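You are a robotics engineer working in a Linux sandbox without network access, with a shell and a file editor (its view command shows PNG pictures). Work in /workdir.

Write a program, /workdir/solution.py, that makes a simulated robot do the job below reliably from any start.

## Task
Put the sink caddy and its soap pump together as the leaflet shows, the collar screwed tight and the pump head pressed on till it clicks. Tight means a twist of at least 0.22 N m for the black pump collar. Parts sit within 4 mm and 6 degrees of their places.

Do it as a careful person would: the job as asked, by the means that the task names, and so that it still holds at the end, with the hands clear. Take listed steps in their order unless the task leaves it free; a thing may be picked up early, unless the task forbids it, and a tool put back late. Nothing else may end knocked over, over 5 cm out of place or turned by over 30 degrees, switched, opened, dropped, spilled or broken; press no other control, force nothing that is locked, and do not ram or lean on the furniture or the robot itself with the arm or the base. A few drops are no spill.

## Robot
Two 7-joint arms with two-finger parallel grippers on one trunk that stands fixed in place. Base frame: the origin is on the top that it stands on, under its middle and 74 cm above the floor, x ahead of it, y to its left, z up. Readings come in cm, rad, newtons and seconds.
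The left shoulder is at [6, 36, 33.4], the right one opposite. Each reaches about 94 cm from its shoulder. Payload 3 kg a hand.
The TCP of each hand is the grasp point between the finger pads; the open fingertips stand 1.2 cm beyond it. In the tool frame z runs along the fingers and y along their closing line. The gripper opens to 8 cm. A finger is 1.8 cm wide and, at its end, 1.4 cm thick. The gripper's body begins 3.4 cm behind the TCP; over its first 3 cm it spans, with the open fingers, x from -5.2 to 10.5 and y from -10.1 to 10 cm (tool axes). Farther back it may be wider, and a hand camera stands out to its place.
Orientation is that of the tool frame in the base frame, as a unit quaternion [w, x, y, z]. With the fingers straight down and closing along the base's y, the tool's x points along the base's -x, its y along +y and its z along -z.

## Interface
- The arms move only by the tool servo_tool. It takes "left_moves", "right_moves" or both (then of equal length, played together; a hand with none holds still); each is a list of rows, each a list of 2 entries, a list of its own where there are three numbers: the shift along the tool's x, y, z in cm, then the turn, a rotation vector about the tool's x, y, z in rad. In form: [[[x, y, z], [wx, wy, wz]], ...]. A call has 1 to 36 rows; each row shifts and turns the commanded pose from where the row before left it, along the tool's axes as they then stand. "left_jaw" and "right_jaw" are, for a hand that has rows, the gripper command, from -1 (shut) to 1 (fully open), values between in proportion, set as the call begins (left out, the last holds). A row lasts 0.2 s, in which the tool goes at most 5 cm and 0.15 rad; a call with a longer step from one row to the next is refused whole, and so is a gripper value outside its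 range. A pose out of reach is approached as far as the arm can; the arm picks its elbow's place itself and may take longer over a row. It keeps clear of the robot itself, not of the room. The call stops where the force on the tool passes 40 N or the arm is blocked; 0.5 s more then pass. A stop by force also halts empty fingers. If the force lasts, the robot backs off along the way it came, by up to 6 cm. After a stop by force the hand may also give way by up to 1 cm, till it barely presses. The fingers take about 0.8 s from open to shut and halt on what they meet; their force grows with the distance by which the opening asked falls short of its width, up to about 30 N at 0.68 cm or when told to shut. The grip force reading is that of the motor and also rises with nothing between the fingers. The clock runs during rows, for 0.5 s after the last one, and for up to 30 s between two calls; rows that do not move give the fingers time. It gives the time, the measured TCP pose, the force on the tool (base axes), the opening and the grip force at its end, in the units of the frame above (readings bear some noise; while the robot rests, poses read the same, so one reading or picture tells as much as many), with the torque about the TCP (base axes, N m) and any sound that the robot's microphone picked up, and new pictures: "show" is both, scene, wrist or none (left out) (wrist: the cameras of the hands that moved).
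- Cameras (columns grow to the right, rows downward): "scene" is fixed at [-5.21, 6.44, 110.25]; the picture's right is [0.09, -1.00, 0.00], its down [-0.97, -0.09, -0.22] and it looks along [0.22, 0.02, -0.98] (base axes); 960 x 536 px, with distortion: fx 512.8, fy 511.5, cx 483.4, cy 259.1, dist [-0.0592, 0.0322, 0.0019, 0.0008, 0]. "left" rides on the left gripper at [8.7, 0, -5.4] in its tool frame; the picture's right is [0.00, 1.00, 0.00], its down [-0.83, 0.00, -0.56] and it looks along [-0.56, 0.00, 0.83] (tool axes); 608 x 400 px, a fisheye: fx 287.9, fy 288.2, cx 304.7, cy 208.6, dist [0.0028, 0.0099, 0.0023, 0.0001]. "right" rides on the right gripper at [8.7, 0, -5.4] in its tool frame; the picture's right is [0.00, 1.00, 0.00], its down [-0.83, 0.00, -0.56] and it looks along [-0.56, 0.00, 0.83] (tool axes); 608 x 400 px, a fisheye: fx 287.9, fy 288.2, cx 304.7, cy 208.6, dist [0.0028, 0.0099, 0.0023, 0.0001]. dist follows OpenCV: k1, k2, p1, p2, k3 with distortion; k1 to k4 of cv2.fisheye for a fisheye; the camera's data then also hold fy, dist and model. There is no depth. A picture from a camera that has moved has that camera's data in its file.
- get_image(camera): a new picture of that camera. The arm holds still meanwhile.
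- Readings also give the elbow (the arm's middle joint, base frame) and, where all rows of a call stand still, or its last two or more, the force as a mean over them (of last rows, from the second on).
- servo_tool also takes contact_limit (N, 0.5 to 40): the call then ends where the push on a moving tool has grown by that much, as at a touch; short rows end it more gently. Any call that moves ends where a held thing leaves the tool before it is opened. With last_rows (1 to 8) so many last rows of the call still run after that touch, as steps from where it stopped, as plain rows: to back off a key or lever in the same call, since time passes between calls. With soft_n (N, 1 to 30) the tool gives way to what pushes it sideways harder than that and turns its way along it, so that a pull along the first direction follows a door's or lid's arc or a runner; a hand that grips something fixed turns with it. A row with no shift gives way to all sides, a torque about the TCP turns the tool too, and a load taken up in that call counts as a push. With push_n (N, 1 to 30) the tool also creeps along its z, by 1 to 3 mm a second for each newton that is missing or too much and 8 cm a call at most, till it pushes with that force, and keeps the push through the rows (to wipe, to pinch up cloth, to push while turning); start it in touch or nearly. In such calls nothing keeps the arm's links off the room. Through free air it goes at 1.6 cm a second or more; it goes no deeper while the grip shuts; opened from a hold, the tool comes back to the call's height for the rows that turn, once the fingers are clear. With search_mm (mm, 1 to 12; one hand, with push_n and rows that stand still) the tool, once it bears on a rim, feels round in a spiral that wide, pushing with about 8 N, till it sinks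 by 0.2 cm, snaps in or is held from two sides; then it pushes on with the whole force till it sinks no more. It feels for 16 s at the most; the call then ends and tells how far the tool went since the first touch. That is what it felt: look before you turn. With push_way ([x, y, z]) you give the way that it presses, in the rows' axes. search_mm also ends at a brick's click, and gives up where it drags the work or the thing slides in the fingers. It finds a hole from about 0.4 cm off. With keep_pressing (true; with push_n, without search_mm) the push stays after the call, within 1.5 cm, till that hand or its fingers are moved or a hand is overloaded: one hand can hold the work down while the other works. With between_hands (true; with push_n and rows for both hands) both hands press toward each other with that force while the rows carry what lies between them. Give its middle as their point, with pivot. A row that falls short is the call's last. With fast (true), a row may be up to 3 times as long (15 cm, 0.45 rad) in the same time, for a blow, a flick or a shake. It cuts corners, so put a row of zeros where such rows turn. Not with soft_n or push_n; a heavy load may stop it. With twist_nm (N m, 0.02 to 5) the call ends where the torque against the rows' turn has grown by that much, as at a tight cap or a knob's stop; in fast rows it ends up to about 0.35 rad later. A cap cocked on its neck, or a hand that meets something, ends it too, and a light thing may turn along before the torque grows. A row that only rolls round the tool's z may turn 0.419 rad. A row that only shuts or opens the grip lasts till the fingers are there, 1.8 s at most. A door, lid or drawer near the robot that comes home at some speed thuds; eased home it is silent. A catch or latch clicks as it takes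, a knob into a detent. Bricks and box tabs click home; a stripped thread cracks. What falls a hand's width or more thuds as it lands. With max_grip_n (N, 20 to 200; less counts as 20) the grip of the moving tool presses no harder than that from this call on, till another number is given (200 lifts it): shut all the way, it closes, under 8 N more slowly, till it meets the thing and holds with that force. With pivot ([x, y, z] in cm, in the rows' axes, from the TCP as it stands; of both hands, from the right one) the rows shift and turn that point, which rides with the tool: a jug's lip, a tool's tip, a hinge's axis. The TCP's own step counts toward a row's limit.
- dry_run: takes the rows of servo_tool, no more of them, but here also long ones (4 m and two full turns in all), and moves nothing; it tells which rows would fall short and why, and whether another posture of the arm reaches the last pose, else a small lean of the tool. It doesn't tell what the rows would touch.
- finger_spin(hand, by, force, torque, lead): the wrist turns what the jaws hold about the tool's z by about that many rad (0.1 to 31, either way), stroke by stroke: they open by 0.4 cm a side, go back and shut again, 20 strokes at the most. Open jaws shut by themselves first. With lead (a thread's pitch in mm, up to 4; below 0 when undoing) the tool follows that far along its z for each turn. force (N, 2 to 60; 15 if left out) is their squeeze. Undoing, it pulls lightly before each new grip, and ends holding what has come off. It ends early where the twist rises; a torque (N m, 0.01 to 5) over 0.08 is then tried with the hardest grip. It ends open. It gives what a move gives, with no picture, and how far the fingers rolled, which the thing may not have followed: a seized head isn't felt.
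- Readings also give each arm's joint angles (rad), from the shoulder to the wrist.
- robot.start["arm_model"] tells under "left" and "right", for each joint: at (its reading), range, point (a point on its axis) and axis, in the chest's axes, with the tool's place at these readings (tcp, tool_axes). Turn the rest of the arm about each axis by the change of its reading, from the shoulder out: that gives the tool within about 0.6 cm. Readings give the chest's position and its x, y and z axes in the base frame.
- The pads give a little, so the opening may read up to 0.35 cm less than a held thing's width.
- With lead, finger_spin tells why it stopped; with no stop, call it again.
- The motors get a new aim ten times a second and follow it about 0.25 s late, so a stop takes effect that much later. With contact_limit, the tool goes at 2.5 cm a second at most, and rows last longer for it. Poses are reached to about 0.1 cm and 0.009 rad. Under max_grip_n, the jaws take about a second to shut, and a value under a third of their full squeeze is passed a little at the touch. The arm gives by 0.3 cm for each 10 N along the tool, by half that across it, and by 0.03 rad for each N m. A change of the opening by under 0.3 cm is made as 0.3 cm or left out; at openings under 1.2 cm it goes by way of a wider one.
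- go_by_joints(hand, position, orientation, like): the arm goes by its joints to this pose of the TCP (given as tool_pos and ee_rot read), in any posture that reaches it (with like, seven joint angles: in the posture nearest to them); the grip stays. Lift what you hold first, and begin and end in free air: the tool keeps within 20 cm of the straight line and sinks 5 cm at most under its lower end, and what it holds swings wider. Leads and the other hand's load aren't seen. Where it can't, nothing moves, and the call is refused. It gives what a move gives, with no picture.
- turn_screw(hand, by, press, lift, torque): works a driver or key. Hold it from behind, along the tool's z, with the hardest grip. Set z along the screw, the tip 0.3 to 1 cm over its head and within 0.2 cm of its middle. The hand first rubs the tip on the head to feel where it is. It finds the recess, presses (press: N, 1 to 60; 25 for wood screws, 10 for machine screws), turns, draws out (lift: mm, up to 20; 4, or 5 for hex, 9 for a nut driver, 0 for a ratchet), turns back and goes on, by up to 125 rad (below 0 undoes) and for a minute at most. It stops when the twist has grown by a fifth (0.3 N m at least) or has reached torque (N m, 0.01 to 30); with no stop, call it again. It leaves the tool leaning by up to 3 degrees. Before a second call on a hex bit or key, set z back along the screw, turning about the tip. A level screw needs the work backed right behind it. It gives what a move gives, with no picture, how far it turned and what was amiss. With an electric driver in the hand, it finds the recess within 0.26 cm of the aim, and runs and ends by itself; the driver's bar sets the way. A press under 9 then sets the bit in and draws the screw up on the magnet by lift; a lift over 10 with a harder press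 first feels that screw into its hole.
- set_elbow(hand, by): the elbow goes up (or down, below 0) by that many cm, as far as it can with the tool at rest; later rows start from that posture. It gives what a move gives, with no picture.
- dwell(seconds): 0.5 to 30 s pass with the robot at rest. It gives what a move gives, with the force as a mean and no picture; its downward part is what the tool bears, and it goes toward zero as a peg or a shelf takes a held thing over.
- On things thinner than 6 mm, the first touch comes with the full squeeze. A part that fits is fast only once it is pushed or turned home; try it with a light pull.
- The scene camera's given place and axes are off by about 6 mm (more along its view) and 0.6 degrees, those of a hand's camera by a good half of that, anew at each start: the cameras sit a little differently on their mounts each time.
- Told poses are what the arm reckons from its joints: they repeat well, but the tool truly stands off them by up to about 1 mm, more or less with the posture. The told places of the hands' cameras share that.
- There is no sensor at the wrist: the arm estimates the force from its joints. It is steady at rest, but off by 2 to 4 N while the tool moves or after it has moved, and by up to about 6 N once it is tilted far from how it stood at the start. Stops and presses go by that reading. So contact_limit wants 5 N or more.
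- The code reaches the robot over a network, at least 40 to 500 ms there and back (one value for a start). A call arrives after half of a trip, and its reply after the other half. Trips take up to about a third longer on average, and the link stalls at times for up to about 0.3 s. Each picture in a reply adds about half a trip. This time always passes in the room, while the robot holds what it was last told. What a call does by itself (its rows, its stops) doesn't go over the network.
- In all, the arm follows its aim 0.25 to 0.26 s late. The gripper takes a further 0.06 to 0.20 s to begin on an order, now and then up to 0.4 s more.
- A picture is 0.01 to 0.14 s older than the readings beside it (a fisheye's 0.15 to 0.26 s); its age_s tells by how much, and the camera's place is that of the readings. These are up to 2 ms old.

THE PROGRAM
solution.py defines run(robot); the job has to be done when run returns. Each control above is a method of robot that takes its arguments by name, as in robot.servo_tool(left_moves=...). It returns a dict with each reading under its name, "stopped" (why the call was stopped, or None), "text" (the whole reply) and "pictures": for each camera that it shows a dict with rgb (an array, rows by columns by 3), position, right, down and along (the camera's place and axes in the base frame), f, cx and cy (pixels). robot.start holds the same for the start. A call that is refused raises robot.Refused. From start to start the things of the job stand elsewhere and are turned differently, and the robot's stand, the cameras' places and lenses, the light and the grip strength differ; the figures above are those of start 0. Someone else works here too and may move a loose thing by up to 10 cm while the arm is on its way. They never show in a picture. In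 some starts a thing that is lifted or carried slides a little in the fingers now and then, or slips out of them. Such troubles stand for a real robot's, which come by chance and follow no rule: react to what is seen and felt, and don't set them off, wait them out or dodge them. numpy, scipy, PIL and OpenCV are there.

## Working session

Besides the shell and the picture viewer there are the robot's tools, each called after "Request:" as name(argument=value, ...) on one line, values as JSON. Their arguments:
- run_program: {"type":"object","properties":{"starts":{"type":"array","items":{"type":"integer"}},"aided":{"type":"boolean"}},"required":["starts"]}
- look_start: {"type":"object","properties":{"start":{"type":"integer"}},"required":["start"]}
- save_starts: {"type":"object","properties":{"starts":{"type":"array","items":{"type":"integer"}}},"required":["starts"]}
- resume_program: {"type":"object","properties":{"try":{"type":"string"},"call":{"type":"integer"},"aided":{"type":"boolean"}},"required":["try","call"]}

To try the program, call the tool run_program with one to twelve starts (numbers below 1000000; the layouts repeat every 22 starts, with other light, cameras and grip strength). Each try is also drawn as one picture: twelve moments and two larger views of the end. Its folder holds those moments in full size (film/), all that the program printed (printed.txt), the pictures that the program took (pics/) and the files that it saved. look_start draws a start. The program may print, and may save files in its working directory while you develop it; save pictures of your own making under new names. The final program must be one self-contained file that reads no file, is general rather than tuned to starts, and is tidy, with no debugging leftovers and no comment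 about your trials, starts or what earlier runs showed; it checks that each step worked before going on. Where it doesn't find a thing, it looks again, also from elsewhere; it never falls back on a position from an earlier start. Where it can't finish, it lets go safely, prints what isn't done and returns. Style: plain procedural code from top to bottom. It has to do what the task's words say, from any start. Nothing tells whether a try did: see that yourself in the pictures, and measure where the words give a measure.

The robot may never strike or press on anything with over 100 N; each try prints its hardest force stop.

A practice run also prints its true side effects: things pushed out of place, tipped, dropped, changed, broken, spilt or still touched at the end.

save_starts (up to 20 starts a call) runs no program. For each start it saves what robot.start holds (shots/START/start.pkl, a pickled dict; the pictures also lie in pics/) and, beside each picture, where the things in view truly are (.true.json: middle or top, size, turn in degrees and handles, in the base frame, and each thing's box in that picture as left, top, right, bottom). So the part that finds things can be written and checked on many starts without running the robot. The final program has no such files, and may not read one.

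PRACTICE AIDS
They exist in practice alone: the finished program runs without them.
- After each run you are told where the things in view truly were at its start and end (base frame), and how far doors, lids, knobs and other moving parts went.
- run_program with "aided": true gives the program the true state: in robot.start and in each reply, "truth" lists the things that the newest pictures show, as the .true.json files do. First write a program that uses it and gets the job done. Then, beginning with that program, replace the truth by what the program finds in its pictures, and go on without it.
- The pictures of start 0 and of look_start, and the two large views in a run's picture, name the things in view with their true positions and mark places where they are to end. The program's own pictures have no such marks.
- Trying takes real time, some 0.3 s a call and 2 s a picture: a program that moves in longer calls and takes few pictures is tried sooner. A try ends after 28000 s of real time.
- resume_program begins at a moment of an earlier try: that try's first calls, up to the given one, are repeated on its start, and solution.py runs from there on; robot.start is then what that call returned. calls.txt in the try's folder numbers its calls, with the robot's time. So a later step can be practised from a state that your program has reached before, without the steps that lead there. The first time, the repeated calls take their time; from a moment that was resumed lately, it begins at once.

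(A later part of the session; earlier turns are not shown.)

```bash
cd /workdir; cat src/70_plan.py src/85_places.py
```

```text
# ---------------------------------------------------------------- choosing grips

# For each kind: the turns about its axis that look alike, and its grips, the better ones first (bearing, width between
# the pads, the point between them). With its spare grips a thing can only be moved to where it is easier to take.
HOLDS = {
    'bottle': (4, [(0, 5.6, Z * z) for z in (8.2, 6.5, 5.0)]),
    'barrel': (24, [(0, 2.18, Z * z) for z in (11.68, 11.9)]),
    'ball': (24, [(0, 1.4, Z * 0.85)]),
    'spring': (24, [(0, 1.45, Z * z) for z in (2.05, 1.75)]),
    'plunger': (24, [(0, 0.9, Z * z) for z in (3.7, 3.1)]),
    'collar': (24, [(0, 3.75, Z * z) for z in (2.05, 1.6)]),
    'head': (1, [(side + swing, 2.6, Z * 1.3) for swing in (0, 20, -20, 38, -38) for side in (0, 180)]),
    'post': (2, [(bearing, 1.4, Z * z) for z in (9.8, 11.2, 6.5) for bearing in (90, 0)]),
    'rail': (24, [(0, 1.75, Z * 19.45)]),
    'cup': (24, [(0, 5.6, Z * 3.4)]),
    'grid': (2, [(90, 5.6, (0, y, 1.2)) for y in (0, 1.8, -1.8, 3.2, -3.2)]),
    'brush': (24, [(0, 3.34, Z * 6.4)]),
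    'stone': (2, [(90, 3.8, (0, y, 1.6)) for y in (0, 1.6, -1.6)])}
SPARE_GRIPS = {
    'bottle': [(0, 5.6, Z * 2.5), (0, 2.95, Z * 11)],
    'barrel': [(0, 2.18, Z * 8.5), (0, 0.73, Z * 5)],
    'plunger': [(0, 1.44, Z * 0.5)],
    'head': [(side, 6.25, (-1.81, 0, 1.45)) for side in (90, 270)] + [(side, 0.7, (x, 0, 1.72)) for x in (-2.7, -3.6) for side in (0, 180)],
    'post': [(bearing, 1.4, Z * 3) for bearing in (90, 0)],
    'rail': [(0, 0.98, Z * z) for z in (11, 7, 15)],
    'cup': [(0, 5.6, Z * 2)],
    'grid': [(90, 5.6, (0, y, 1.55)) for y in (0, 1.8, -1.8, 3.4, -3.4)],
    'brush': [(0, 4.66, Z * 3.3)],
    'stone': [(0, 6.2, (x, 0, 1.6)) for x in (0, 0.9, -0.9)] + [(90, 3.8, (0, 0, 1.3))]}
BACK_OFF = 7.0
DRAG_LIFT = 1.3


def alike(thing):
    """The turns after which the thing looks the same."""
    count, middle = HOLDS[thing.kind][0], thing.shape.middle
    turns = [turn(Z * 2 * np.pi * k / count) for k in range(count)]
    tips = {'ball': np.arange(-45, 46, 15) * DEG, 'spring': (0, np.pi), 'stone': (0, np.pi)}.get(thing.kind, (0,))
    return np.array([one @ turn_about(middle, Y * tip) for tip in tips for one in turns])


def grips(thing, tight, spare):
    """Ways to hold the thing: the tool's pose in its axes, the width between the pads and a cost.

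    For tight places the fingers open less, and the angles are drawn afresh from between the usual ones."""
    count, usual = HOLDS[thing.kind]
    found = []
    for rank, (bearing, width, point) in enumerate(usual + SPARE_GRIPS.get(thing.kind, []) * spare):
        free = count > 4 or (thing.kind == 'head' and width > 2)
        for pitch in (0, 0, 0)[:1 + 2 * tight] if thing.kind == 'ball' else range(-105, 106, 15):
            for across, deep in ((0, 0.5), (0, 0.85), (0.55, 0.85), (-0.55, 0.85)):
                swing, tip = world.random.uniform(-7.5, 7.5, 2) * tight
                pose = shift(point) @ fingers_down((bearing + swing * free) * DEG, (pitch + tip) * DEG) @ shift(-across, 0, -deep)
                if box_room(moved(inverse(pose), thing.shape.cloud), width + 0.25) > 0:
                    found.append(Record(pose=pose, width=width, open=min(8, width + (0.8 if tight else 1.6)),
                                        cost=min(0.4, 1.6 / len(usual)) * rank + 1.2 * (deep - 0.5) + abs(across)))
    return found


def lean_cost(tools):
    """Upright hands are the easiest to place."""
    return 1.1 * angle_between(tools[..., :3, 2], -Z) ** 2


def best_chain(hand, chains, costs, tree, most=16):
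    """Of these chains of tool poses, the one that costs least with its arm's posture: number, joints and cost."""
    order = np.argsort(costs)[:np.isfinite(costs).sum()][:most]
    if len(order) == 0:
        return Record(cost=np.inf)
    routes, extra = postures(hand, chains[order], tree, world.arms[OTHER[hand]].rest)
    extra += costs[order] + shun(hand, chains[order, 0])
    return Record(number=order[extra.argmin()], joints=routes[extra.argmin()], cost=extra.min(), chain=chains[order[extra.argmin()]])


def shun(hand, tools):
    """A cost for poses like those at which this hand has met trouble."""
    cost = np.zeros(len(tools))
    for other, tool in world.troubles:
        apart = np.linalg.norm(tools[:, :3, 3] - tool[:3, 3], axis=1) / 8 + np.linalg.norm(turn_of(tools @ inverse(tool)), axis=1) / 0.6
        cost += 4 * np.exp(-apart ** 2) * (other == hand)
    return cost


def chain_costs(chains, gap, scene):
    """What it costs the hand to pass these chains of poses; the second of each is the tightest."""
    costs = lean_cost(chains[:, 1])
    for k in (1, 0, *range(2, chains.shape[1])):
        free = np.flatnonzero(np.isfinite(costs))
        if len(free):
            costs[free[hand_room(chains[free, k], gap, scene.all) < (0.07 if k == 1 else 0.3)]] = np.inf
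    for k in np.flatnonzero(np.isfinite(costs)):
        costs[k] += 2.5 * np.exp(-box_room(moved(inverse(chains[k, 1]), scene.others.data), gap) / 0.6)
    return costs


def make_scene(skip, close=()):
    return Record(all=obstacles(skip), others=obstacles([*skip, *close], BOARD_TOP + 0.1))


def pick_options(thing, grip, scene):
    tools = thing.pose @ alike(thing) @ grip.pose
    lift = shift(Z * (7.5 if thing.kind == 'barrel' else 5))
    chains = np.stack([tools @ shift(-Z * BACK_OFF), tools, lift @ tools, tools @ shift(-Z * 2.5)], axis=1)
    return chains, chain_costs(chains, grip.open, scene)


def place_options(thing, grip, seat, scene):
    """The chains of tool poses that set the thing into the seat; it is let go early where the fingers need it."""
    poses = seat.pose @ alike(thing)
    for early in np.arange(0, seat.early + 0.01, 0.2):
        tools = shift(-seat.way * early) @ poses @ grip.pose
        chains = np.stack([shift(-seat.way * (seat.depth + 3)) @ poses @ grip.pose, tools, tools @ shift(-Z * BACK_OFF), tools @ shift(-Z * 2.5)], axis=1)
        costs = chain_costs(chains, min(8, grip.width + 1.0), scene) + 2 * early + 1.2 * (tools[:, :3, 0] @ Y) ** 2
        for k in np.flatnonzero(np.isfinite(costs)):
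            costs[k] += np.inf if box_room(moved(inverse(tools[k]), scene.all.data), grip.width) < 0.03 else 0
        if np.isfinite(costs).any():
            break
    return chains, costs


def make_seat(pose, depth, on=(), way=-Z, early=0.0):
    """Where a thing is to go: it comes along way, and is depth cm from its pose when it enters the things it is set on."""
    return Record(pose=pose, depth=depth, on=on, way=np.asarray(way, float), early=early)


def plan_move(thing, seat, hands, tries=3, spare=False, tight=False):
    """The best hand and grip to take the thing to the seat (None: there is none); the first hand is preferred."""
    there, here = make_scene([thing.name], seat.on), make_scene([thing.name])
    turns, options = alike(thing), []
    for grip in grips(thing, tight, spare):
        least = lean_cost(thing.pose @ turns @ grip.pose).min() + lean_cost(seat.pose @ turns @ grip.pose).min()
        options.append((grip.cost + least, len(options), grip))
    best, patience = None, 8
    for least, _, grip in sorted(options):
        if best and (1.5 * least + 1.2 > best.cost or patience <= 0) or least > 8:
            break
        pick_chains, pick_costs = pick_options(thing, grip, here)
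        if not np.isfinite(pick_costs.min()):
            continue
        place_chains, place_costs = place_options(thing, grip, seat, there)
        for rank, hand in enumerate(hands):
            cost = grip.cost + 2.0 * rank
            if not cost + pick_costs.min() + place_costs.min() + 0.7 < (best.cost if best else np.inf):
                continue
            jinxed = np.maximum(shun(hand, pick_chains[:, 0]), shun(hand, pick_chains[:, 1])) > 6
            pick = best_chain(hand, pick_chains, np.where(jinxed, np.inf, pick_costs), here.all)
            place = best_chain(hand, place_chains, place_costs, there.all) if np.isfinite(pick.cost) else pick
            cost += pick.cost + place.cost
            patience -= bool(best)
            if cost < (best.cost if best else np.inf):
                best = Record(hand=hand, grip=grip, cost=cost, pick=pick, turn=turns[pick.number], place=place)
    return best if best or tries == 1 else plan_move(thing, seat, hands, tries - 1, spare, True)


def plan_touch(chains, gap, name, costs=0.0):
    """The best hand, and the best of these chains of poses, to work on the named thing with the jaws open by gap (None: there is none)."""
    chains = np.concatenate([chains[:, :1] @ shift(-Z * 6), chains], axis=1)
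    costs = costs + chain_costs(chains, gap, make_scene([name]))
    ways = [variant(best_chain(hand, chains, costs, obstacles(), 48), hand=hand, gap=gap) for hand in HANDS]
    best = min(ways, key=lambda way: way.cost + 0.03 * np.linalg.norm((tool_now(way.hand) - chains[0, 0])[:3, 3]))
    return best if np.isfinite(best.cost) else None


def reachable_grips(thing):
    """All the grips, by their opening, that leave room for the hand where the thing is."""
    tree, holds = obstacles([thing.name]), {}
    for grip, one in product([grip for tight in (False, True, True) for grip in grips(thing, tight, True)], alike(thing)):
        if hand_room([thing.pose @ one @ grip.pose], grip.open, tree)[0] > 0.07:
            holds.setdefault(grip.open, []).append(Record(grip=grip, turn=one))
    return holds


def plan_drag(thing, holds, moves):
    """The best of these grips to draw the thing along by the moves (None: there is none)."""
    moves = [shift(Z * up) @ moves[k] for up, k in ((0, 0), (DRAG_LIFT, 1), (DRAG_LIFT, 6), (DRAG_LIFT, 11), (0.3, 16))]
    plans = []
    for gap, some in holds.items():
        chains = np.array([moves @ (thing.pose @ hold.turn @ hold.grip.pose) for hold in some])
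        chains = np.concatenate([chains, chains[:, -1:] @ shift(-Z * BACK_OFF)], axis=1)
        way = plan_touch(chains, gap, thing.name, np.array([hold.grip.cost for hold in some]))
        if way:
            plans.append(variant(some[way.number], hand=way.hand, pick=way, cost=way.cost + 0.8 * (gap < some[way.number].grip.width + 1)))
    return min(plans, key=lambda plan: plan.cost, default=None)


def plan_push(thing, goal, way, far, heights, gap, off):
    """How the foremost finger goes by far along the way and so pushes the thing to the goal.

    Its tip is at one of these heights, and by off to the left of the thing's middle."""
    points, side = moved(goal, thing.shape.cloud), np.cross(Z, way)
    middle = moved(goal, thing.shape.weight) + side * off
    strip = points[(np.abs((points - middle) @ side) < 0.45) & (points[:, 2] < min(points[:, 2].max() - 0.2, max(heights) + 1.2))]
    back = middle + way * ((points - middle) @ way).min()
    leans = [turn(Z * about * DEG)[:3, 0] * lean * DEG for about in range(0, 360, 45) for lean in ((10,) if gap else (10, 20, 27, 35, 45))]
    chains, costs = [], []
    for lean, yaw, height, aside in product([Z * 0] + leans, (90, 270) if gap else (0, 90, 180, 270), heights, (0, 0.7, -0.7)):
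        tool = turn(Z * np.arctan2(way[1], way[0])) @ turn(lean) @ fingers_down(yaw * DEG)
        across = np.sign(tool[:3, 1] @ way) * (gap / 2 + np.array([0, 1.45])) if gap else (-1.45, 1.45)
        corners = moved(tool, [[x, y, 1.2] for x in (-0.95, 0.95) for y in across])
        tool = shift((back - corners.mean(axis=0)) * [1, 1, 0] + Z * (height - corners[:, 2].min()) + side * aside - way * 3) @ tool
        if foot_room(tool[None])[0] < -3 or moved(tool, box_corners(*hand_boxes(gap)))[:, 2].min() < 0:
            continue
        for _ in range(6):
            tool = shift(way * min(4, box_room(moved(inverse(tool), points), gap))) @ tool
        if box_room(moved(inverse(tool), points), gap) > -0.05 and box_room(moved(inverse(tool), strip), gap) < 0.25:
            chains.append([shift(-way * far * part) @ tool for part in (1, 0.5, 0)])
            facing = np.abs(way @ tool[:3, :2]).max()
            costs.append(1.5 * abs(aside) + height - heights[0] + 4 * np.arccos(min(1, facing)))
    return plan_touch(np.array(chains), gap, thing.name, np.array(costs)) if chains else None
# ---------------------------------------------------------------- where the leaflet wants the things

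# For each thing: what it rests on and where, in the base's axes; how far above that it is let go, how deep it has then
# gone in, and how much sooner it may be let go.
PLACES = {
    'bottle': ('base', (D['bx'], D['by'], 0.63), 0, 1.77, 0.4),
    'barrel': ('bottle', (0, 0, 1.0), 0, 10.6, 0.8),
    'ball': ('barrel', (0, 0, 7.0), 4.8, 0, 0.4),
    'spring': ('barrel', (0, 0, 8.4), 2.3, 1.1, 0.8),
    'plunger': ('barrel', (0, 0, 10.6), 0, 1.2, 0.6),
    'collar': ('barrel', (0, 0, 9.4), 0.9, 4.6, 0.2),
    'head': ('collar', (0, 0, 4.35), 0, 1.15, 0),
    'post 1': ('base', (D['sx'], D['sy1'], 0.4), 0, 2.0, 0.4),
    'post 2': ('base', (D['sx'], D['sy2'], 0.4), 0, 2.0, 0.4),
    'cup': ('base', (D['cx'], D['cy'], 1.1), 0, 1.3, 0.4),
    'grid': ('base', (D['gx'], D['gy'], 1.86), 0, 0.5, 0.2),
    'stone': ('base', (D['gx'], D['gy'], 3.2), 0, 0.5, 0.2),
    'brush': ('cup', (0, 0, 0.4), 0, 3.6, 0.6)}
EXPOSED = ('stone', 'rail', 'head')
RAIL_IN = 18.37
POST_PLAY = 0.65
LAY_ROLL = 33 * DEG


def place_of(name):
    """The pose in which the thing is to end."""
    things = world.things
    if name == 'rail':
        far, near = (moved(things[post].pose, Z * D['oz']) for post in ('post 1', 'post 2'))
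        return shift(near + unit(far - near) * (RAIL_IN - D['ow'])) @ turn(turn_between(Z, near - far))
    parent, offset = PLACES[name][:2]
    pose = things['base'].pose.copy()
    pose[:3, 3] = things[parent].pose[:3, 3] + pose[:3, :3] @ offset
    return pose


def seat_of(name):
    """Where and how the thing is let go.

    The rail leaves no room for an upright hand, so grid and stone are laid in aslant; the grid lands on the rims of its
    pocket that a finger can push it in from."""
    place = place_of(name)
    if name == 'rail':
        return make_seat(place, RAIL_IN, ['post 1', 'post 2'], -place[:3, 2])
    parent, _, lift, depth, early = PLACES[name]
    if name in ('grid', 'stone'):
        half, back, right, up = (D['gw'], 0.65, 0.15, 0.6) if name == 'grid' else (D['ew'], -0.55, 0.06, -0.1)
        place = place @ shift(-half - back, -right, up) @ turn(-Y * LAY_ROLL) @ shift(half, 0, 0)
    return make_seat(shift(Z * lift) @ place, depth, [parent, 'grid'] if name in CADDY else [parent, *PUMP], early=early)


def setting_hands(name):
    """The hands that may set the thing in, the better one first; the rail's has to leave room for the other's camera."""
    return HANDS if name in PUMP else ('right',) if name == 'rail' else HANDS[::-1]


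def gates_of(name):
    """The narrow places on the way in: how far from the seat, which height of the thing enters what, and the slack there."""
    if name == 'rail':
        return [Record(depth=depth, height=0, targets=[post], slack=0.15)
                for depth, post in ((RAIL_IN, 'post 2'), (RAIL_IN - D['sy1'] + D['sy2'], 'post 1'))]
    parent, _, _, depth, _ = PLACES[name]
    height = D['tz'] if name == 'barrel' else 0
    targets = [other for other in world.built if other in PUMP and other not in ('ball', 'spring')] if name in PUMP[1:] else [parent]
    return [Record(depth=depth - height, height=height, targets=targets, slack=0.25 if name in ('grid', 'stone', 'brush') else 0.12)]


def misfit(thing):
    """How far the thing's middle is from its place, in the base's axes, and by what angle it is turned from it."""
    place = place_of(thing.name)
    offset = (middle_of(thing) - moved(place, thing.shape.middle)) @ world.things['base'].pose[:3, :3]
    return offset, np.linalg.norm(turn_of(matched(thing, place) @ inverse(pose_of(thing))))


def views_of(point, ignore, content):
    """A view of the point by each hand, from where it is if that will do."""
    views = []
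    for hand in sorted(HANDS, key=lambda hand: np.linalg.norm(tool_now(hand)[:3, 3] - point)):
        views += glance(hand, point, from_afresh(views, point), ignore=ignore, content=content)
    return views


def likely_poses(thing, views):
    """Where the thing may have come to rest after it was let go; first of all, at its place."""
    place, (ahead, left) = matched(thing, place_of(thing.name)), world.things['base'].pose[:3, :2].T
    if thing.name == 'grid':
        return [place] + [settle(thing, shift(Z - ahead * back - left * 0.3) @ place) for back in (0, 0.4, 0.8, 1.2, 1.6)]
    if thing.name == 'stone':
        return [place, best_shift(variant(thing, pose=place), views, 1.4) @ place]
    shifts = {'collar': [Z * 0.45, Z * 0.9], 'head': [Z * 0.8], 'rail': [-left * far for far in (0.4, 0.8, 1.3)]}
    return [place] + [shift(offset) @ place for offset in shifts.get(thing.name, [])]


def end_support(thing, views, way, beyond):
    """How well the views bear out the part of the thing that lies beyond this mark along the way."""
    part = thing.shape.edges[:, 0] @ way > beyond
    return edge_support(variant(thing, shape=variant(thing.shape, edges=thing.shape.edges[part], sharp=thing.shape.sharp[part])), views)[0]


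def find_spout(head, views):
    """The head's round body tells nothing of its turn, so its spout is looked for on all sides."""
    angles = np.arange(-90, 91, 2) * DEG
    scores = [end_support(variant(head, pose=head.pose @ turn(Z * angle)), views, -X, 1.6) for angle in angles]
    head.pose = head.pose @ turn(Z * angles[np.argmax(scores * (1 - 0.2 * np.abs(angles)))])
    adjust([head], views, [loosen_thing(head, [0.05, 0.05, 0.05, 0.02, 0.02, 0.03])], (2, 1.5))
    note('spout', max(scores), angles[np.argmax(scores)] / DEG, turn_of(head.pose)[2] / DEG)  # DEV


def fit_at_place(thing):
    """Look at the thing with both hands' cameras and fit it at its place, or as it was let go; returns its misfit.

    Only its knob tells how far the rail is in, and only its top tells the barrel from the bottle's neck."""
    name = thing.name
    top = moved(place_of(name), thing.shape.middle * [1, 1, 1.8])
    views = views_of(top, [name, *seat_of(name).on], 3 if name == 'head' else 6)
    follow_base(views)
    prepare(thing, views)
    fits, lean = [], min(0.05, 0.15 / thing.shape.radius)
    for thing.pose in likely_poses(thing, views) + [thing.pose]:
        adjust([thing], views, [loosen_thing(thing, [0.2, 0.2, 0.2, lean, lean, 0.06])] + nudges(views, STEADY), (5, 3, 2, 1.5))
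        fits.append(((end_support(thing, views, Z, D['rl'] - 0.1) if name == 'rail' else belief(thing, views)) * (0.92 if fits else 1), thing.pose))
    thing.pose = max(fits, key=lambda entry: entry[0])[1]
    if name == 'head':
        find_spout(thing, views)
    thing.belief = min(belief(thing, views), end_support(thing, views, Z, D['fz1'] + 0.2) - 0.08 if name == 'barrel' else 1)
    dev_fit('after', [thing], views, top, thing.belief, np.array([fit[0] for fit in fits]), *misfit(thing))  # DEV
    return misfit(thing) if thing.belief > 0.25 else (np.full(3, np.inf), np.inf)


def shows_in_bore(view, name):
    """Seen from straight above, the ball lights up the barrel's dark floor, and the spring gilds its wall."""
    barrel = world.things['barrel']
    adjust([barrel], [view], nudges([view], UNSURE), (6, 4, 2), moved(barrel.pose, Z * D['yz']))
    circle = np.array([turn(Z * angle * DEG)[:3, 0] for angle in range(0, 360, 15)])
    image = colour_map(view, 'gold') if name == 'spring' else np.float32(view.image).mean(axis=2)
    middle, floor, wall, coil = (sample(image, project(view, moved(barrel.pose, circle * radius + Z * height)))
                                 for radius, height in ((0.15, 7.7), (0.35, 7.7), (0.73, 10), (0.63, 10.4)))
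    dev_fit('bore', [barrel], [view], moved(barrel.pose, Z * D['yz']), name, float(coil.mean()), float(np.percentile([middle, floor], 25) / (np.median(wall) + 1e-6)), world.heard, size=1.6)  # DEV
    return coil.mean() > 0.2 if name == 'spring' else np.percentile([middle, floor], 25) > 0.5 * np.median(wall)


def in_bore(thing):
    """Whether the ball or the spring is deep in the barrel; if no camera can look into it, no fall may have been heard."""
    mouth, looked = moved(world.things['barrel'].pose, Z * D['yz']), False
    thing.pose, thing.belief = place_of(thing.name), 0.0
    for hand in sorted(HANDS, key=lambda hand: np.linalg.norm(tool_now(hand)[:3, 3] - mouth)):
        for view in glance(hand, mouth, lambda rays: 300 * angle_between(rays, -Z) ** 2, distances=(13, 15), ignore=PUMP, content=0):
            if angle_between(mouth - camera_pose(view)[:3, 3], -Z) < 0.12:
                looked = True
                if shows_in_bore(view, thing.name):
                    return True
        park(hand)
    return not looked and 'thud' not in world.heard


def push_home(thing, offset, angle, first):
    """Push the rail, the grid or the stone the last of the way to its place; False if it needs no push, or none can be given."""
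    place, (ahead, left, _) = matched(thing, place_of(thing.name)), world.things['base'].pose[:3, :3].T
    if np.abs(offset[:2]).max() > 2.5 or abs(offset[2]) > 1 or angle > 0.3:
        return False
    if thing.name == 'rail':
        way = left * -np.sign(offset[1])
        return not -0.2 < offset[1] < 0.27 and push(thing, shift(way * 0.2) @ place, way, 1.1 + abs(offset[1]), place[2, 3] - 0.7)
    if thing.name == 'grid':
        if not (first or offset[0] < -0.2 or offset[2] > 0.15 or angle > 2.5 * DEG) or offset[1] > 0.6:
            return False
        pushed = push(thing, shift(left * offset[1] + ahead * 0.3) @ place, ahead, max(-offset[0], 1.5) + 0.8, BASE_TOP + 0.35)
        return push(thing, shift(left * 0.35) @ place, left, max(-offset[1], 0.3) + 0.95, BASE_TOP + 0.35) or pushed
    twist, axis = turn_of(place @ inverse(thing.pose))[2], int(abs(offset[1]) > abs(offset[0]))
    if abs(twist) > 4 * DEG and abs(offset[axis]) < 0.3:
        end = 2.3 * np.sign(twist)
        return push(thing, turn_about(middle_of(thing) + left * end, Z * twist) @ thing.pose, ahead, 1.4, place[2, 3] + 0.6, off=-end)
    way = (ahead, left)[axis] * -np.sign(offset[axis])
    goal, heights = shift(way * abs(offset[axis])) @ thing.pose, place[2, 3] + np.array([0.6, 1.3, 1.9])
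    return abs(offset[axis]) > 0.22 and push(thing, goal, way, abs(offset[axis]) + 0.8, *heights)


def in_place(thing):
    """Whether the thing is seen to sit in its place; the collar need not be screwed down yet, nor the head pressed on."""
    if thing.hand or np.linalg.norm(misfit(thing)[0][:2]) > 3:
        return False
    if thing.name in ('ball', 'spring'):
        return in_bore(thing)
    offset, angle = fit_at_place(thing)
    for again in range(4 if thing.name in ('rail', 'grid', 'stone') else 0):
        if not push_home(thing, offset, angle, not again):
            break
        offset, angle = fit_at_place(thing)
    if thing.name == 'rail':
        return np.linalg.norm(offset) < 1.5
    if thing.name == 'collar':
        return np.linalg.norm(offset[:2]) < 0.4 and -0.3 < offset[2] < 1.9 and angle < 10 * DEG
    if thing.name == 'head':
        return np.linalg.norm(moved(inverse(place_of('head')), thing.pose[:3, 3])[:2]) < 0.45 and -0.4 < offset[2] < 1.1
    sunk, straight = (0.2, 3.5 * DEG) if thing.name == 'grid' else (0.35, 5.5 * DEG)
    return np.linalg.norm(offset[:2]) < (0.4 if thing.name == 'stone' else 0.45) and abs(offset[2]) < sunk and angle < straight
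```

```bash
cd /workdir; cat src/90_steps.py
```

```text
# ---------------------------------------------------------------- the steps

def tighten_collar(collar):
    """Screw the collar down till the twist rises; one that binds before it is down is undone a little first."""
    for attempt in range(4):
        place = place_of('collar')
        lowest = place[2, 3] + 2.65
        spot = [*collar.pose[:2, 3] * 0.5 + place[:2, 3] * 0.5, max(collar.pose[2, 3] + 2.3, lowest)]
        hand = come_down(plan_touch(np.array([[shift(spot) @ fingers_down(yaw * DEG)] for yaw in range(0, 360, 30)]), 5.5, 'collar'))
        park(OTHER[hand])
        tight = False
        for by in [-3.0] * (attempt > 0 and collar.pose[2, 3] > place[2, 3] + 0.35) + [6.3] * 6:
            take_in(world.robot.finger_spin(hand=hand, by=by, force=20, torque=0.3, lead=3.0 * np.sign(by)))
            world.aims[hand] = tool_now(hand)
            note('spin', tool_now(hand)[:3, 3], gap_now(hand), dev_text())  # DEV
            tight = by > 0 and 'rose to the torque' in world.reply['text']
            if tight:
                break
            if tool_now(hand)[2, 3] < lowest:
                servo(hand, [shift(Z * (lowest - tool_now(hand)[2, 3])) @ tool_now(hand)])
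        set_jaws(hand, 6)
        glide(hand, [shift(Z * BACK_OFF) @ tool_now(hand)])
        offset, angle = fit_at_place(collar)
        if tight and abs(offset[2]) < 0.3 and angle < 6 * DEG:
            return
        if np.linalg.norm(offset) > 2:
            break
    raise Trouble('the collar does not go tight')


def finish_head(head):
    """Press the head till it has clicked, and turn its spout to the front."""
    for _ in range(5):
        offset, _ = misfit(head)
        twist = turn_of(place_of('head') @ inverse(head.pose))[2]
        spot = moved(place_of('head'), Z * offset[2])
        if 'snap' not in world.heard and offset[2] > (0.3 if 'head' in world.built else 0.15):
            hand = come_down(plan_touch(np.array([[shift(spot + Z * 4.1) @ fingers_down(yaw * DEG)] for yaw in range(0, 360, 45)]), 0, 'head'))
            servo(hand, [shift(-Z * 2.2) @ world.aims[hand]], 0.1, contact_limit=28)
            note('pressed', world.reply['stopped'], force_now(hand), world.heard)  # DEV
        elif abs(twist) > 2.7 * DEG:
            yaw = turn_of(head.pose)[2]
            hand = come_down(plan_touch(np.array([[shift(spot + Z * 1.8) @ fingers_down(yaw + side)] for side in (0, np.pi)]), 4.2, 'head'))
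            set_jaws(hand, 0)
            servo(hand, [turn_about(spot, Z * twist) @ world.aims[hand]], still=2)
            set_jaws(hand, 4.2)
        else:
            return
        glide(hand, [shift(Z * BACK_OFF) @ tool_now(hand)])
        if np.linalg.norm(fit_at_place(head)[0]) > 1.3:
            break
    raise Trouble('the head does not sit right')


def went_through(rail, gate):
    """Feed the rail's tip through a post's hole; if it pushes the post along instead, it is drawn back."""
    seat, post, observer = seat_of('rail'), world.things[gate.targets[0]], OTHER[rail.hand]
    before = world.aims[rail.hand]
    free = slide(rail, seat, gate.depth - 1.5)
    view, fits = take_view(observer), []
    for push in (0, 0.5, 1.0, 1.5):
        pushed = variant(post, pose=shift(seat.way * push) @ post.pose)
        hole = moved(pushed.pose, Z * D['oz'])
        adjust([pushed], [view], [loosen([pushed], 'pose', hole, [0.1, 0.15, 0.02, 0.02, 0.02, 0.002])], (3, 2, 1.5))
        fits.append((edge_support(pushed, [view])[0], (moved(pushed.pose, Z * D['oz']) - moved(post.pose, Z * D['oz'])) @ seat.way))
    dev_fit('through', [post], [view], None, np.array(fits).ravel())  # DEV
    if free and max(fits)[1] < 0.8:
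        return True
    servo(rail.hand, [shift(-seat.way * 0.6) @ before], 0.3)
    follow_base(glance(observer, middle_of(world.things['base']), from_bearing(0, 60), distances=(22, 28), ignore=['base']))
    return False


def set_in(thing):
    """Take the held thing to its seat and let it go there."""
    hand, name = thing.hand, thing.name
    postures = bring(thing, seat_of)
    for gate in gates_of(name):
        for attempt in range(3):
            line_up(thing, seat_of, gate, postures)
            seat = seat_of(name)
            earlies = np.arange(0, seat.early + 0.01, 0.1)
            tools = [shift(-seat.way * early) @ onto(thing, seat.pose) for early in earlies]
            room = np.min([hand_room(tools, gap, around(hand)) for gap in (thing.width, min(8, thing.width + 1))], axis=0)
            early = earlies[np.argmax(np.minimum(room, 0.08))]
            world.heard = ''
            if went_through(thing, gate) if name == 'rail' else slide(thing, seat, 0.8 if name == 'head' else early):
                break
        else:
            servo(hand, [shift(-seat.way * (seat.depth + 2)) @ onto(thing, seat.pose)], 0.5)
            thing.awkward = name in world.doubts
            world.doubts.append(name)
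            raise Trouble(f'the {name} does not go in')
    if name == 'rail':
        for depth in (-POST_PLAY, -0.15):
            slide(thing, seat, depth)
        for post in seat.on:
            world.things[post].pose = matched(world.things[post], place_of(post))
    if name == 'head':
        servo(hand, [shift(-Z * 0.55) @ onto(thing, seat.pose)], 0.08, contact_limit=22)
        note('pressed', world.reply['stopped'], force_now(hand), world.heard, pose_of(thing)[:3, 3] - seat.pose[:3, 3])  # DEV
        servo(hand, [onto(thing, seat.pose) if 'snap' in world.heard else tool_now(hand)], 0.2)
    let_go(thing)


def room_at(spots, tree):
    """How far these spots are from the tree's points, the walls and the robot."""
    feet = [[-1, 0]] + [world.arms[hand].point[0, :2] for hand in HANDS]
    return np.min([tree.query(spots)[0], wall_room(spots) - 8, (cdist(spots[:, :2], feet) - [9, 14, 14]).min(axis=1)], axis=0)


def free_patches(thing):
    """Two places near the front of the base where the table has room for the thing."""
    spots = world.origin + square(36, 2)
    spots = spots[on_table(spots)]
    worth = np.minimum(room_at(spots + Z * 0.5, obstacles([thing.name])), thing.shape.radius + 7)
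    worth -= 0.15 * np.linalg.norm(spots - world.origin + X * 14, axis=1)
    first = spots[worth.argmax()]
    return first, spots[np.argmax(worth - 100 * (np.linalg.norm(spots - first, axis=1) < 12))]


def spare_seats(thing):
    """Seats on the free table, for each way in which the thing can rest."""
    for spot in free_patches(thing):
        for lying, count in ways_to_rest(thing):
            for yaw in (0, 90, 45, 135, 180, 270)[:(1, 6, 4, 4, 1)[count]]:
                pose = shift(spot) @ turn(Z * yaw * DEG) @ lying @ shift(-thing.shape.weight)
                yield make_seat(shift(Z * 0.1) @ settle(thing, pose), 0, early=0.4)


def put_down(thing):
    """Lower the held thing onto the free table, however it sits in the fingers, and let it go."""
    hand = thing.hand
    tools = np.array([shift(spot + Z * 1.5) @ fingers_down(yaw * DEG) for spot in free_patches(thing) for yaw in range(0, 360, 45)])
    chains = np.stack([shift(Z * (2 * thing.shape.radius + 2)) @ tools, tools], axis=1)
    way = best_chain(hand, chains, np.where(hand_room(tools, 8, around(hand)) > 0.1, 0.0, np.inf), around(hand))
    if not np.isfinite(way.cost):
        raise Trouble(f'there is no room to put the {thing.name} down')
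    make_way(hand, way.joints)
    travel(hand, way.chain[0], way.joints[0])
    servo(hand, [way.chain[1]], 0.3, contact_limit=7)
    thing.belief = 0.0
    let_go(thing)


def plan_ahead(thing, without=None):
    """A plan to take the thing to its seat once all that comes before it is built, and another thing is out of the way."""
    things = world.things
    world.things = {name: other for name, other in things.items() if name != without}
    for name in ORDER[:ORDER.index(thing.name)]:
        if name not in world.built:
            world.things[name] = variant(things[name], hand=None, pose=place_of(name))
    try:
        return plan_move(thing, seat_of(thing.name), setting_hands(thing.name), 1)
    finally:
        world.things = things


def set_aside(thing):
    """Set the thing down on the table, so that it can be taken from there to its seat; False if there is no way to."""
    for seat in islice((seat for seat in spare_seats(thing) if plan_ahead(variant(thing, hand=None, pose=seat.pose))), 6):
        if thing.hand:
            chains, costs = place_options(thing, grip_of(thing), seat, make_scene([thing.name]))
            plan = np.isfinite(best_chain(thing.hand, chains, costs, around(thing.hand)).cost)
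        else:
            plan = plan_move(thing, seat, hands_for(middle_of(thing)), 2, spare=True)
        if plan:
            note('aside', thing.name, seat.pose[:3, 3], seat.pose[:3, 2])  # DEV
            if not thing.hand:
                pick(thing, plan)
            bring(thing, lambda _: seat)
            servo(thing.hand, [onto(thing, seat.pose)], 0.3, contact_limit=7)
            thing.belief = 0.0
            let_go(thing)
            return True
    return False


def clear_moves(thing, lift, lengths, yaws):
    """Level moves, in 16 stages, that the thing can make untouched when raised by lift, and how it then rests; the roomiest first."""
    scene, middle = make_scene([thing.name]), middle_of(thing)
    steps = np.array([turn(Z * bearing * DEG)[:3, 0] * far for bearing in range(0, 360, 20) for far in lengths])
    room = np.minimum(room_at(middle + steps, scene.others), thing.shape.radius + 7) - 0.1 * np.linalg.norm(steps, axis=1)
    for yaw, step in product(yaws, steps[np.argsort(-room)[:30]]):
        moves = np.array([shift(step * part) @ turn_about(middle, Z * yaw * DEG * part) for part in np.linspace(0, 1, 17)])
        path = np.array([moved(move @ thing.pose, thing.rough.cloud) for move in moves]) + Z * lift
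        free = scene.all.query(path, distance_upper_bound=0.5)[0].min(axis=1)
        if free[1:].min() >= min(0.35, free[0]) and on_table(path[-1]).all():
            yield moves, variant(thing, pose=settle(thing, moves[-1] @ thing.pose))


def drag(thing):
    """Take the thing by any grip and move it, barely lifted, to where it can be taken to its seat; False if there is no way to."""
    holds = reachable_grips(thing)
    ways = ((moves, there, plan_drag(thing, holds, moves)) for moves, there in clear_moves(thing, DRAG_LIFT, (6, 10, 14, 18), (0, 45, -45))
            if holds and np.ptp(ground(moved(there.pose, thing.rough.cloud))) == 0)
    for moves, there, plan in islice((way for way in ways if way[2]), 10):
        if plan_ahead(there):
            note('drag', thing.name, middle_of(there) - middle_of(thing), plan.hand, plan.cost, plan.pick.joints[1], plan.pick.joints[-2], there.pose)  # DEV
            pick(thing, plan)
            servo(plan.hand, shift(Z * DRAG_LIFT) @ moves[4::4] @ plan.pick.chain[1], 1.0, contact_limit=9)
            drop = (settle(thing, pose_of(thing)) - pose_of(thing))[2, 3] + 0.1
            servo(plan.hand, [shift(Z * drop) @ world.aims[plan.hand]], 0.3, contact_limit=7)
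            thing.belief = 0.0
            let_go(thing)
            return True
    return False


def shove(thing, enough):
    """Push the thing along to where it has more room, and where enough holds for it; False if there is no way to."""
    heights = moved(thing.pose, thing.rough.cloud)[:, 2]
    heights = heights.min() + 0.4, min(heights.min() + 1.1, heights.max() - 0.4)
    for moves, there in clear_moves(thing, 0.45, (4, 8, 12), [0]):
        step = moves[-1, :3, 3]
        if enough(there) and push(thing, moves[-1] @ thing.pose, unit(step), np.linalg.norm(step) + 0.5, *heights):
            thing.belief = 0.0
            return True
    return False


def ease(thing):
    """Make the thing easier to take, by the gentlest means that will do; but first look at it from near."""
    if not thing.checked:
        find(thing.name)
        return
    tree = cKDTree(moved(thing.pose, thing.rough.cloud))
    apart = {name: tree.query(middle_of(world.things[name]))[0] for name in ORDER[ORDER.index(thing.name) + 1:]}
    neighbours = [name for name in sorted(apart, key=apart.get) if apart[name] < 11]
    if not (any(plan_ahead(thing, name) and set_aside(located(name)) for name in neighbours)
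            or (HOLDS[thing.kind][0] <= 2 and drag(thing)) or set_aside(thing) or shove(thing, plan_ahead) or shove(thing, bool)
            or any(set_aside(located(name)) for name in neighbours)):
        thing.belief = 0.0
        raise Trouble(f'there is no way to grip the {thing.name}')


def located(name):
    return find(name) if world.things[name].belief < 0.25 else world.things[name]


def advance(thing):
    """Take the thing to its seat or, if that can't be done in one go, to where it is easier to take."""
    if not thing.hand:
        thing = located(thing.name)
        plan = plan_move(thing, seat_of(thing.name), setting_hands(thing.name))
        note('plan', thing.name, plan and (plan.hand, round(plan.cost, 1), plan.grip.pose[:3, 3], plan.grip.pose[:3, 2], plan.pick.joints[0]))  # DEV
        if plan is None:
            return ease(thing)
        pick(thing, plan)
    if thing.belief > 0 and not thing.awkward:
        set_in(thing)
    elif thing.belief == 0 or not set_aside(thing):
        put_down(thing)


def free_up(name):
    """While the base is bare, move a thing off that could not be taken from beside it later; True if there is no need to."""
    offset = np.abs(moved(inverse(world.things['base'].pose), middle_of(world.things[name])))[:2] - [D['Bx'], D['By']]
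    if offset.max() > 9 or plan_ahead(located(name)):
        return True
    ease(world.things[name])
    return False


def secure(name):
    """True if the thing is seen to be in its place, and has been made fast there."""
    thing = world.things[name]
    if not in_place(thing):
        return False
    if name == 'collar':
        tighten_collar(thing)
    if name == 'head':
        finish_head(thing)
    return True


def install(name):
    """Take the thing a step further; True once it is secure."""
    if secure(name):
        return True
    advance(world.things[name])
    return False


def persist(work, name, tries):
    """Repeat the work on the thing till it is done, and go on after every trouble; False if it never is."""
    troubles = 0
    for _ in range(tries):
        try:
            for thing in [thing for hand in HANDS for thing in held_by(hand) if work is not install or thing.name != name]:
                put_down(thing)
            if troubles >= 3 and not world.things[name].hand:
                troubles = 0
                check_stock(name)
            if work(name):
                return True
        except (Trouble, ValueError, LookupError, world.robot.Refused) as trouble:
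            print(f'{name}: {trouble}'[:90])
            note('TROUBLE', name, trouble, '' if isinstance(trouble, Trouble) else traceback.format_exc())  # DEV
            troubles += 1
            recover()
    return False


def build():
    if not world.built:  # DEV
        dev_mark('free')  # DEV
    for name in ORDER[1:]:
        if world.built:  # DEV
            break  # DEV
        persist(free_up, name, 5)
    for name in ORDER:
        if name in world.built:  # DEV
            continue  # DEV
        dev_mark(name)  # DEV
        if not persist(install, name, 16):
            raise Trouble(f'the {name} does not get into its place')
        if name in PUMP[1:-1]:
            world.things[name].pose = matched(world.things[name], place_of(name))
        world.built.append(name)
    for name in EXPOSED:
        dev_mark('again ' + name)  # DEV
        if not (persist(secure, name, 3) or persist(install, name, 16)):
            world.built.remove(name)
            raise Trouble(f'the {name} has not stayed in its place')


def clear_hands():
    """Set down whatever is still held, and take both hands away from the work."""
    for hand in sorted(HANDS, key=lambda hand: (bool(held_by(hand)), tool_now(hand)[2, 3])):
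        for _ in range(4):
            try:
                for thing in held_by(hand):
                    put_down(thing)
                park(hand)
            except Trouble:
                recover()


def run(robot):
    wake(robot)
    try:
        take_stock()
        build()
        print('The caddy and its pump are put together.')
    except Trouble as trouble:
        print(f"Giving up, as {trouble}. Not done: {', '.join(name for name in ORDER if name not in world.built)}.")
    clear_hands()
```

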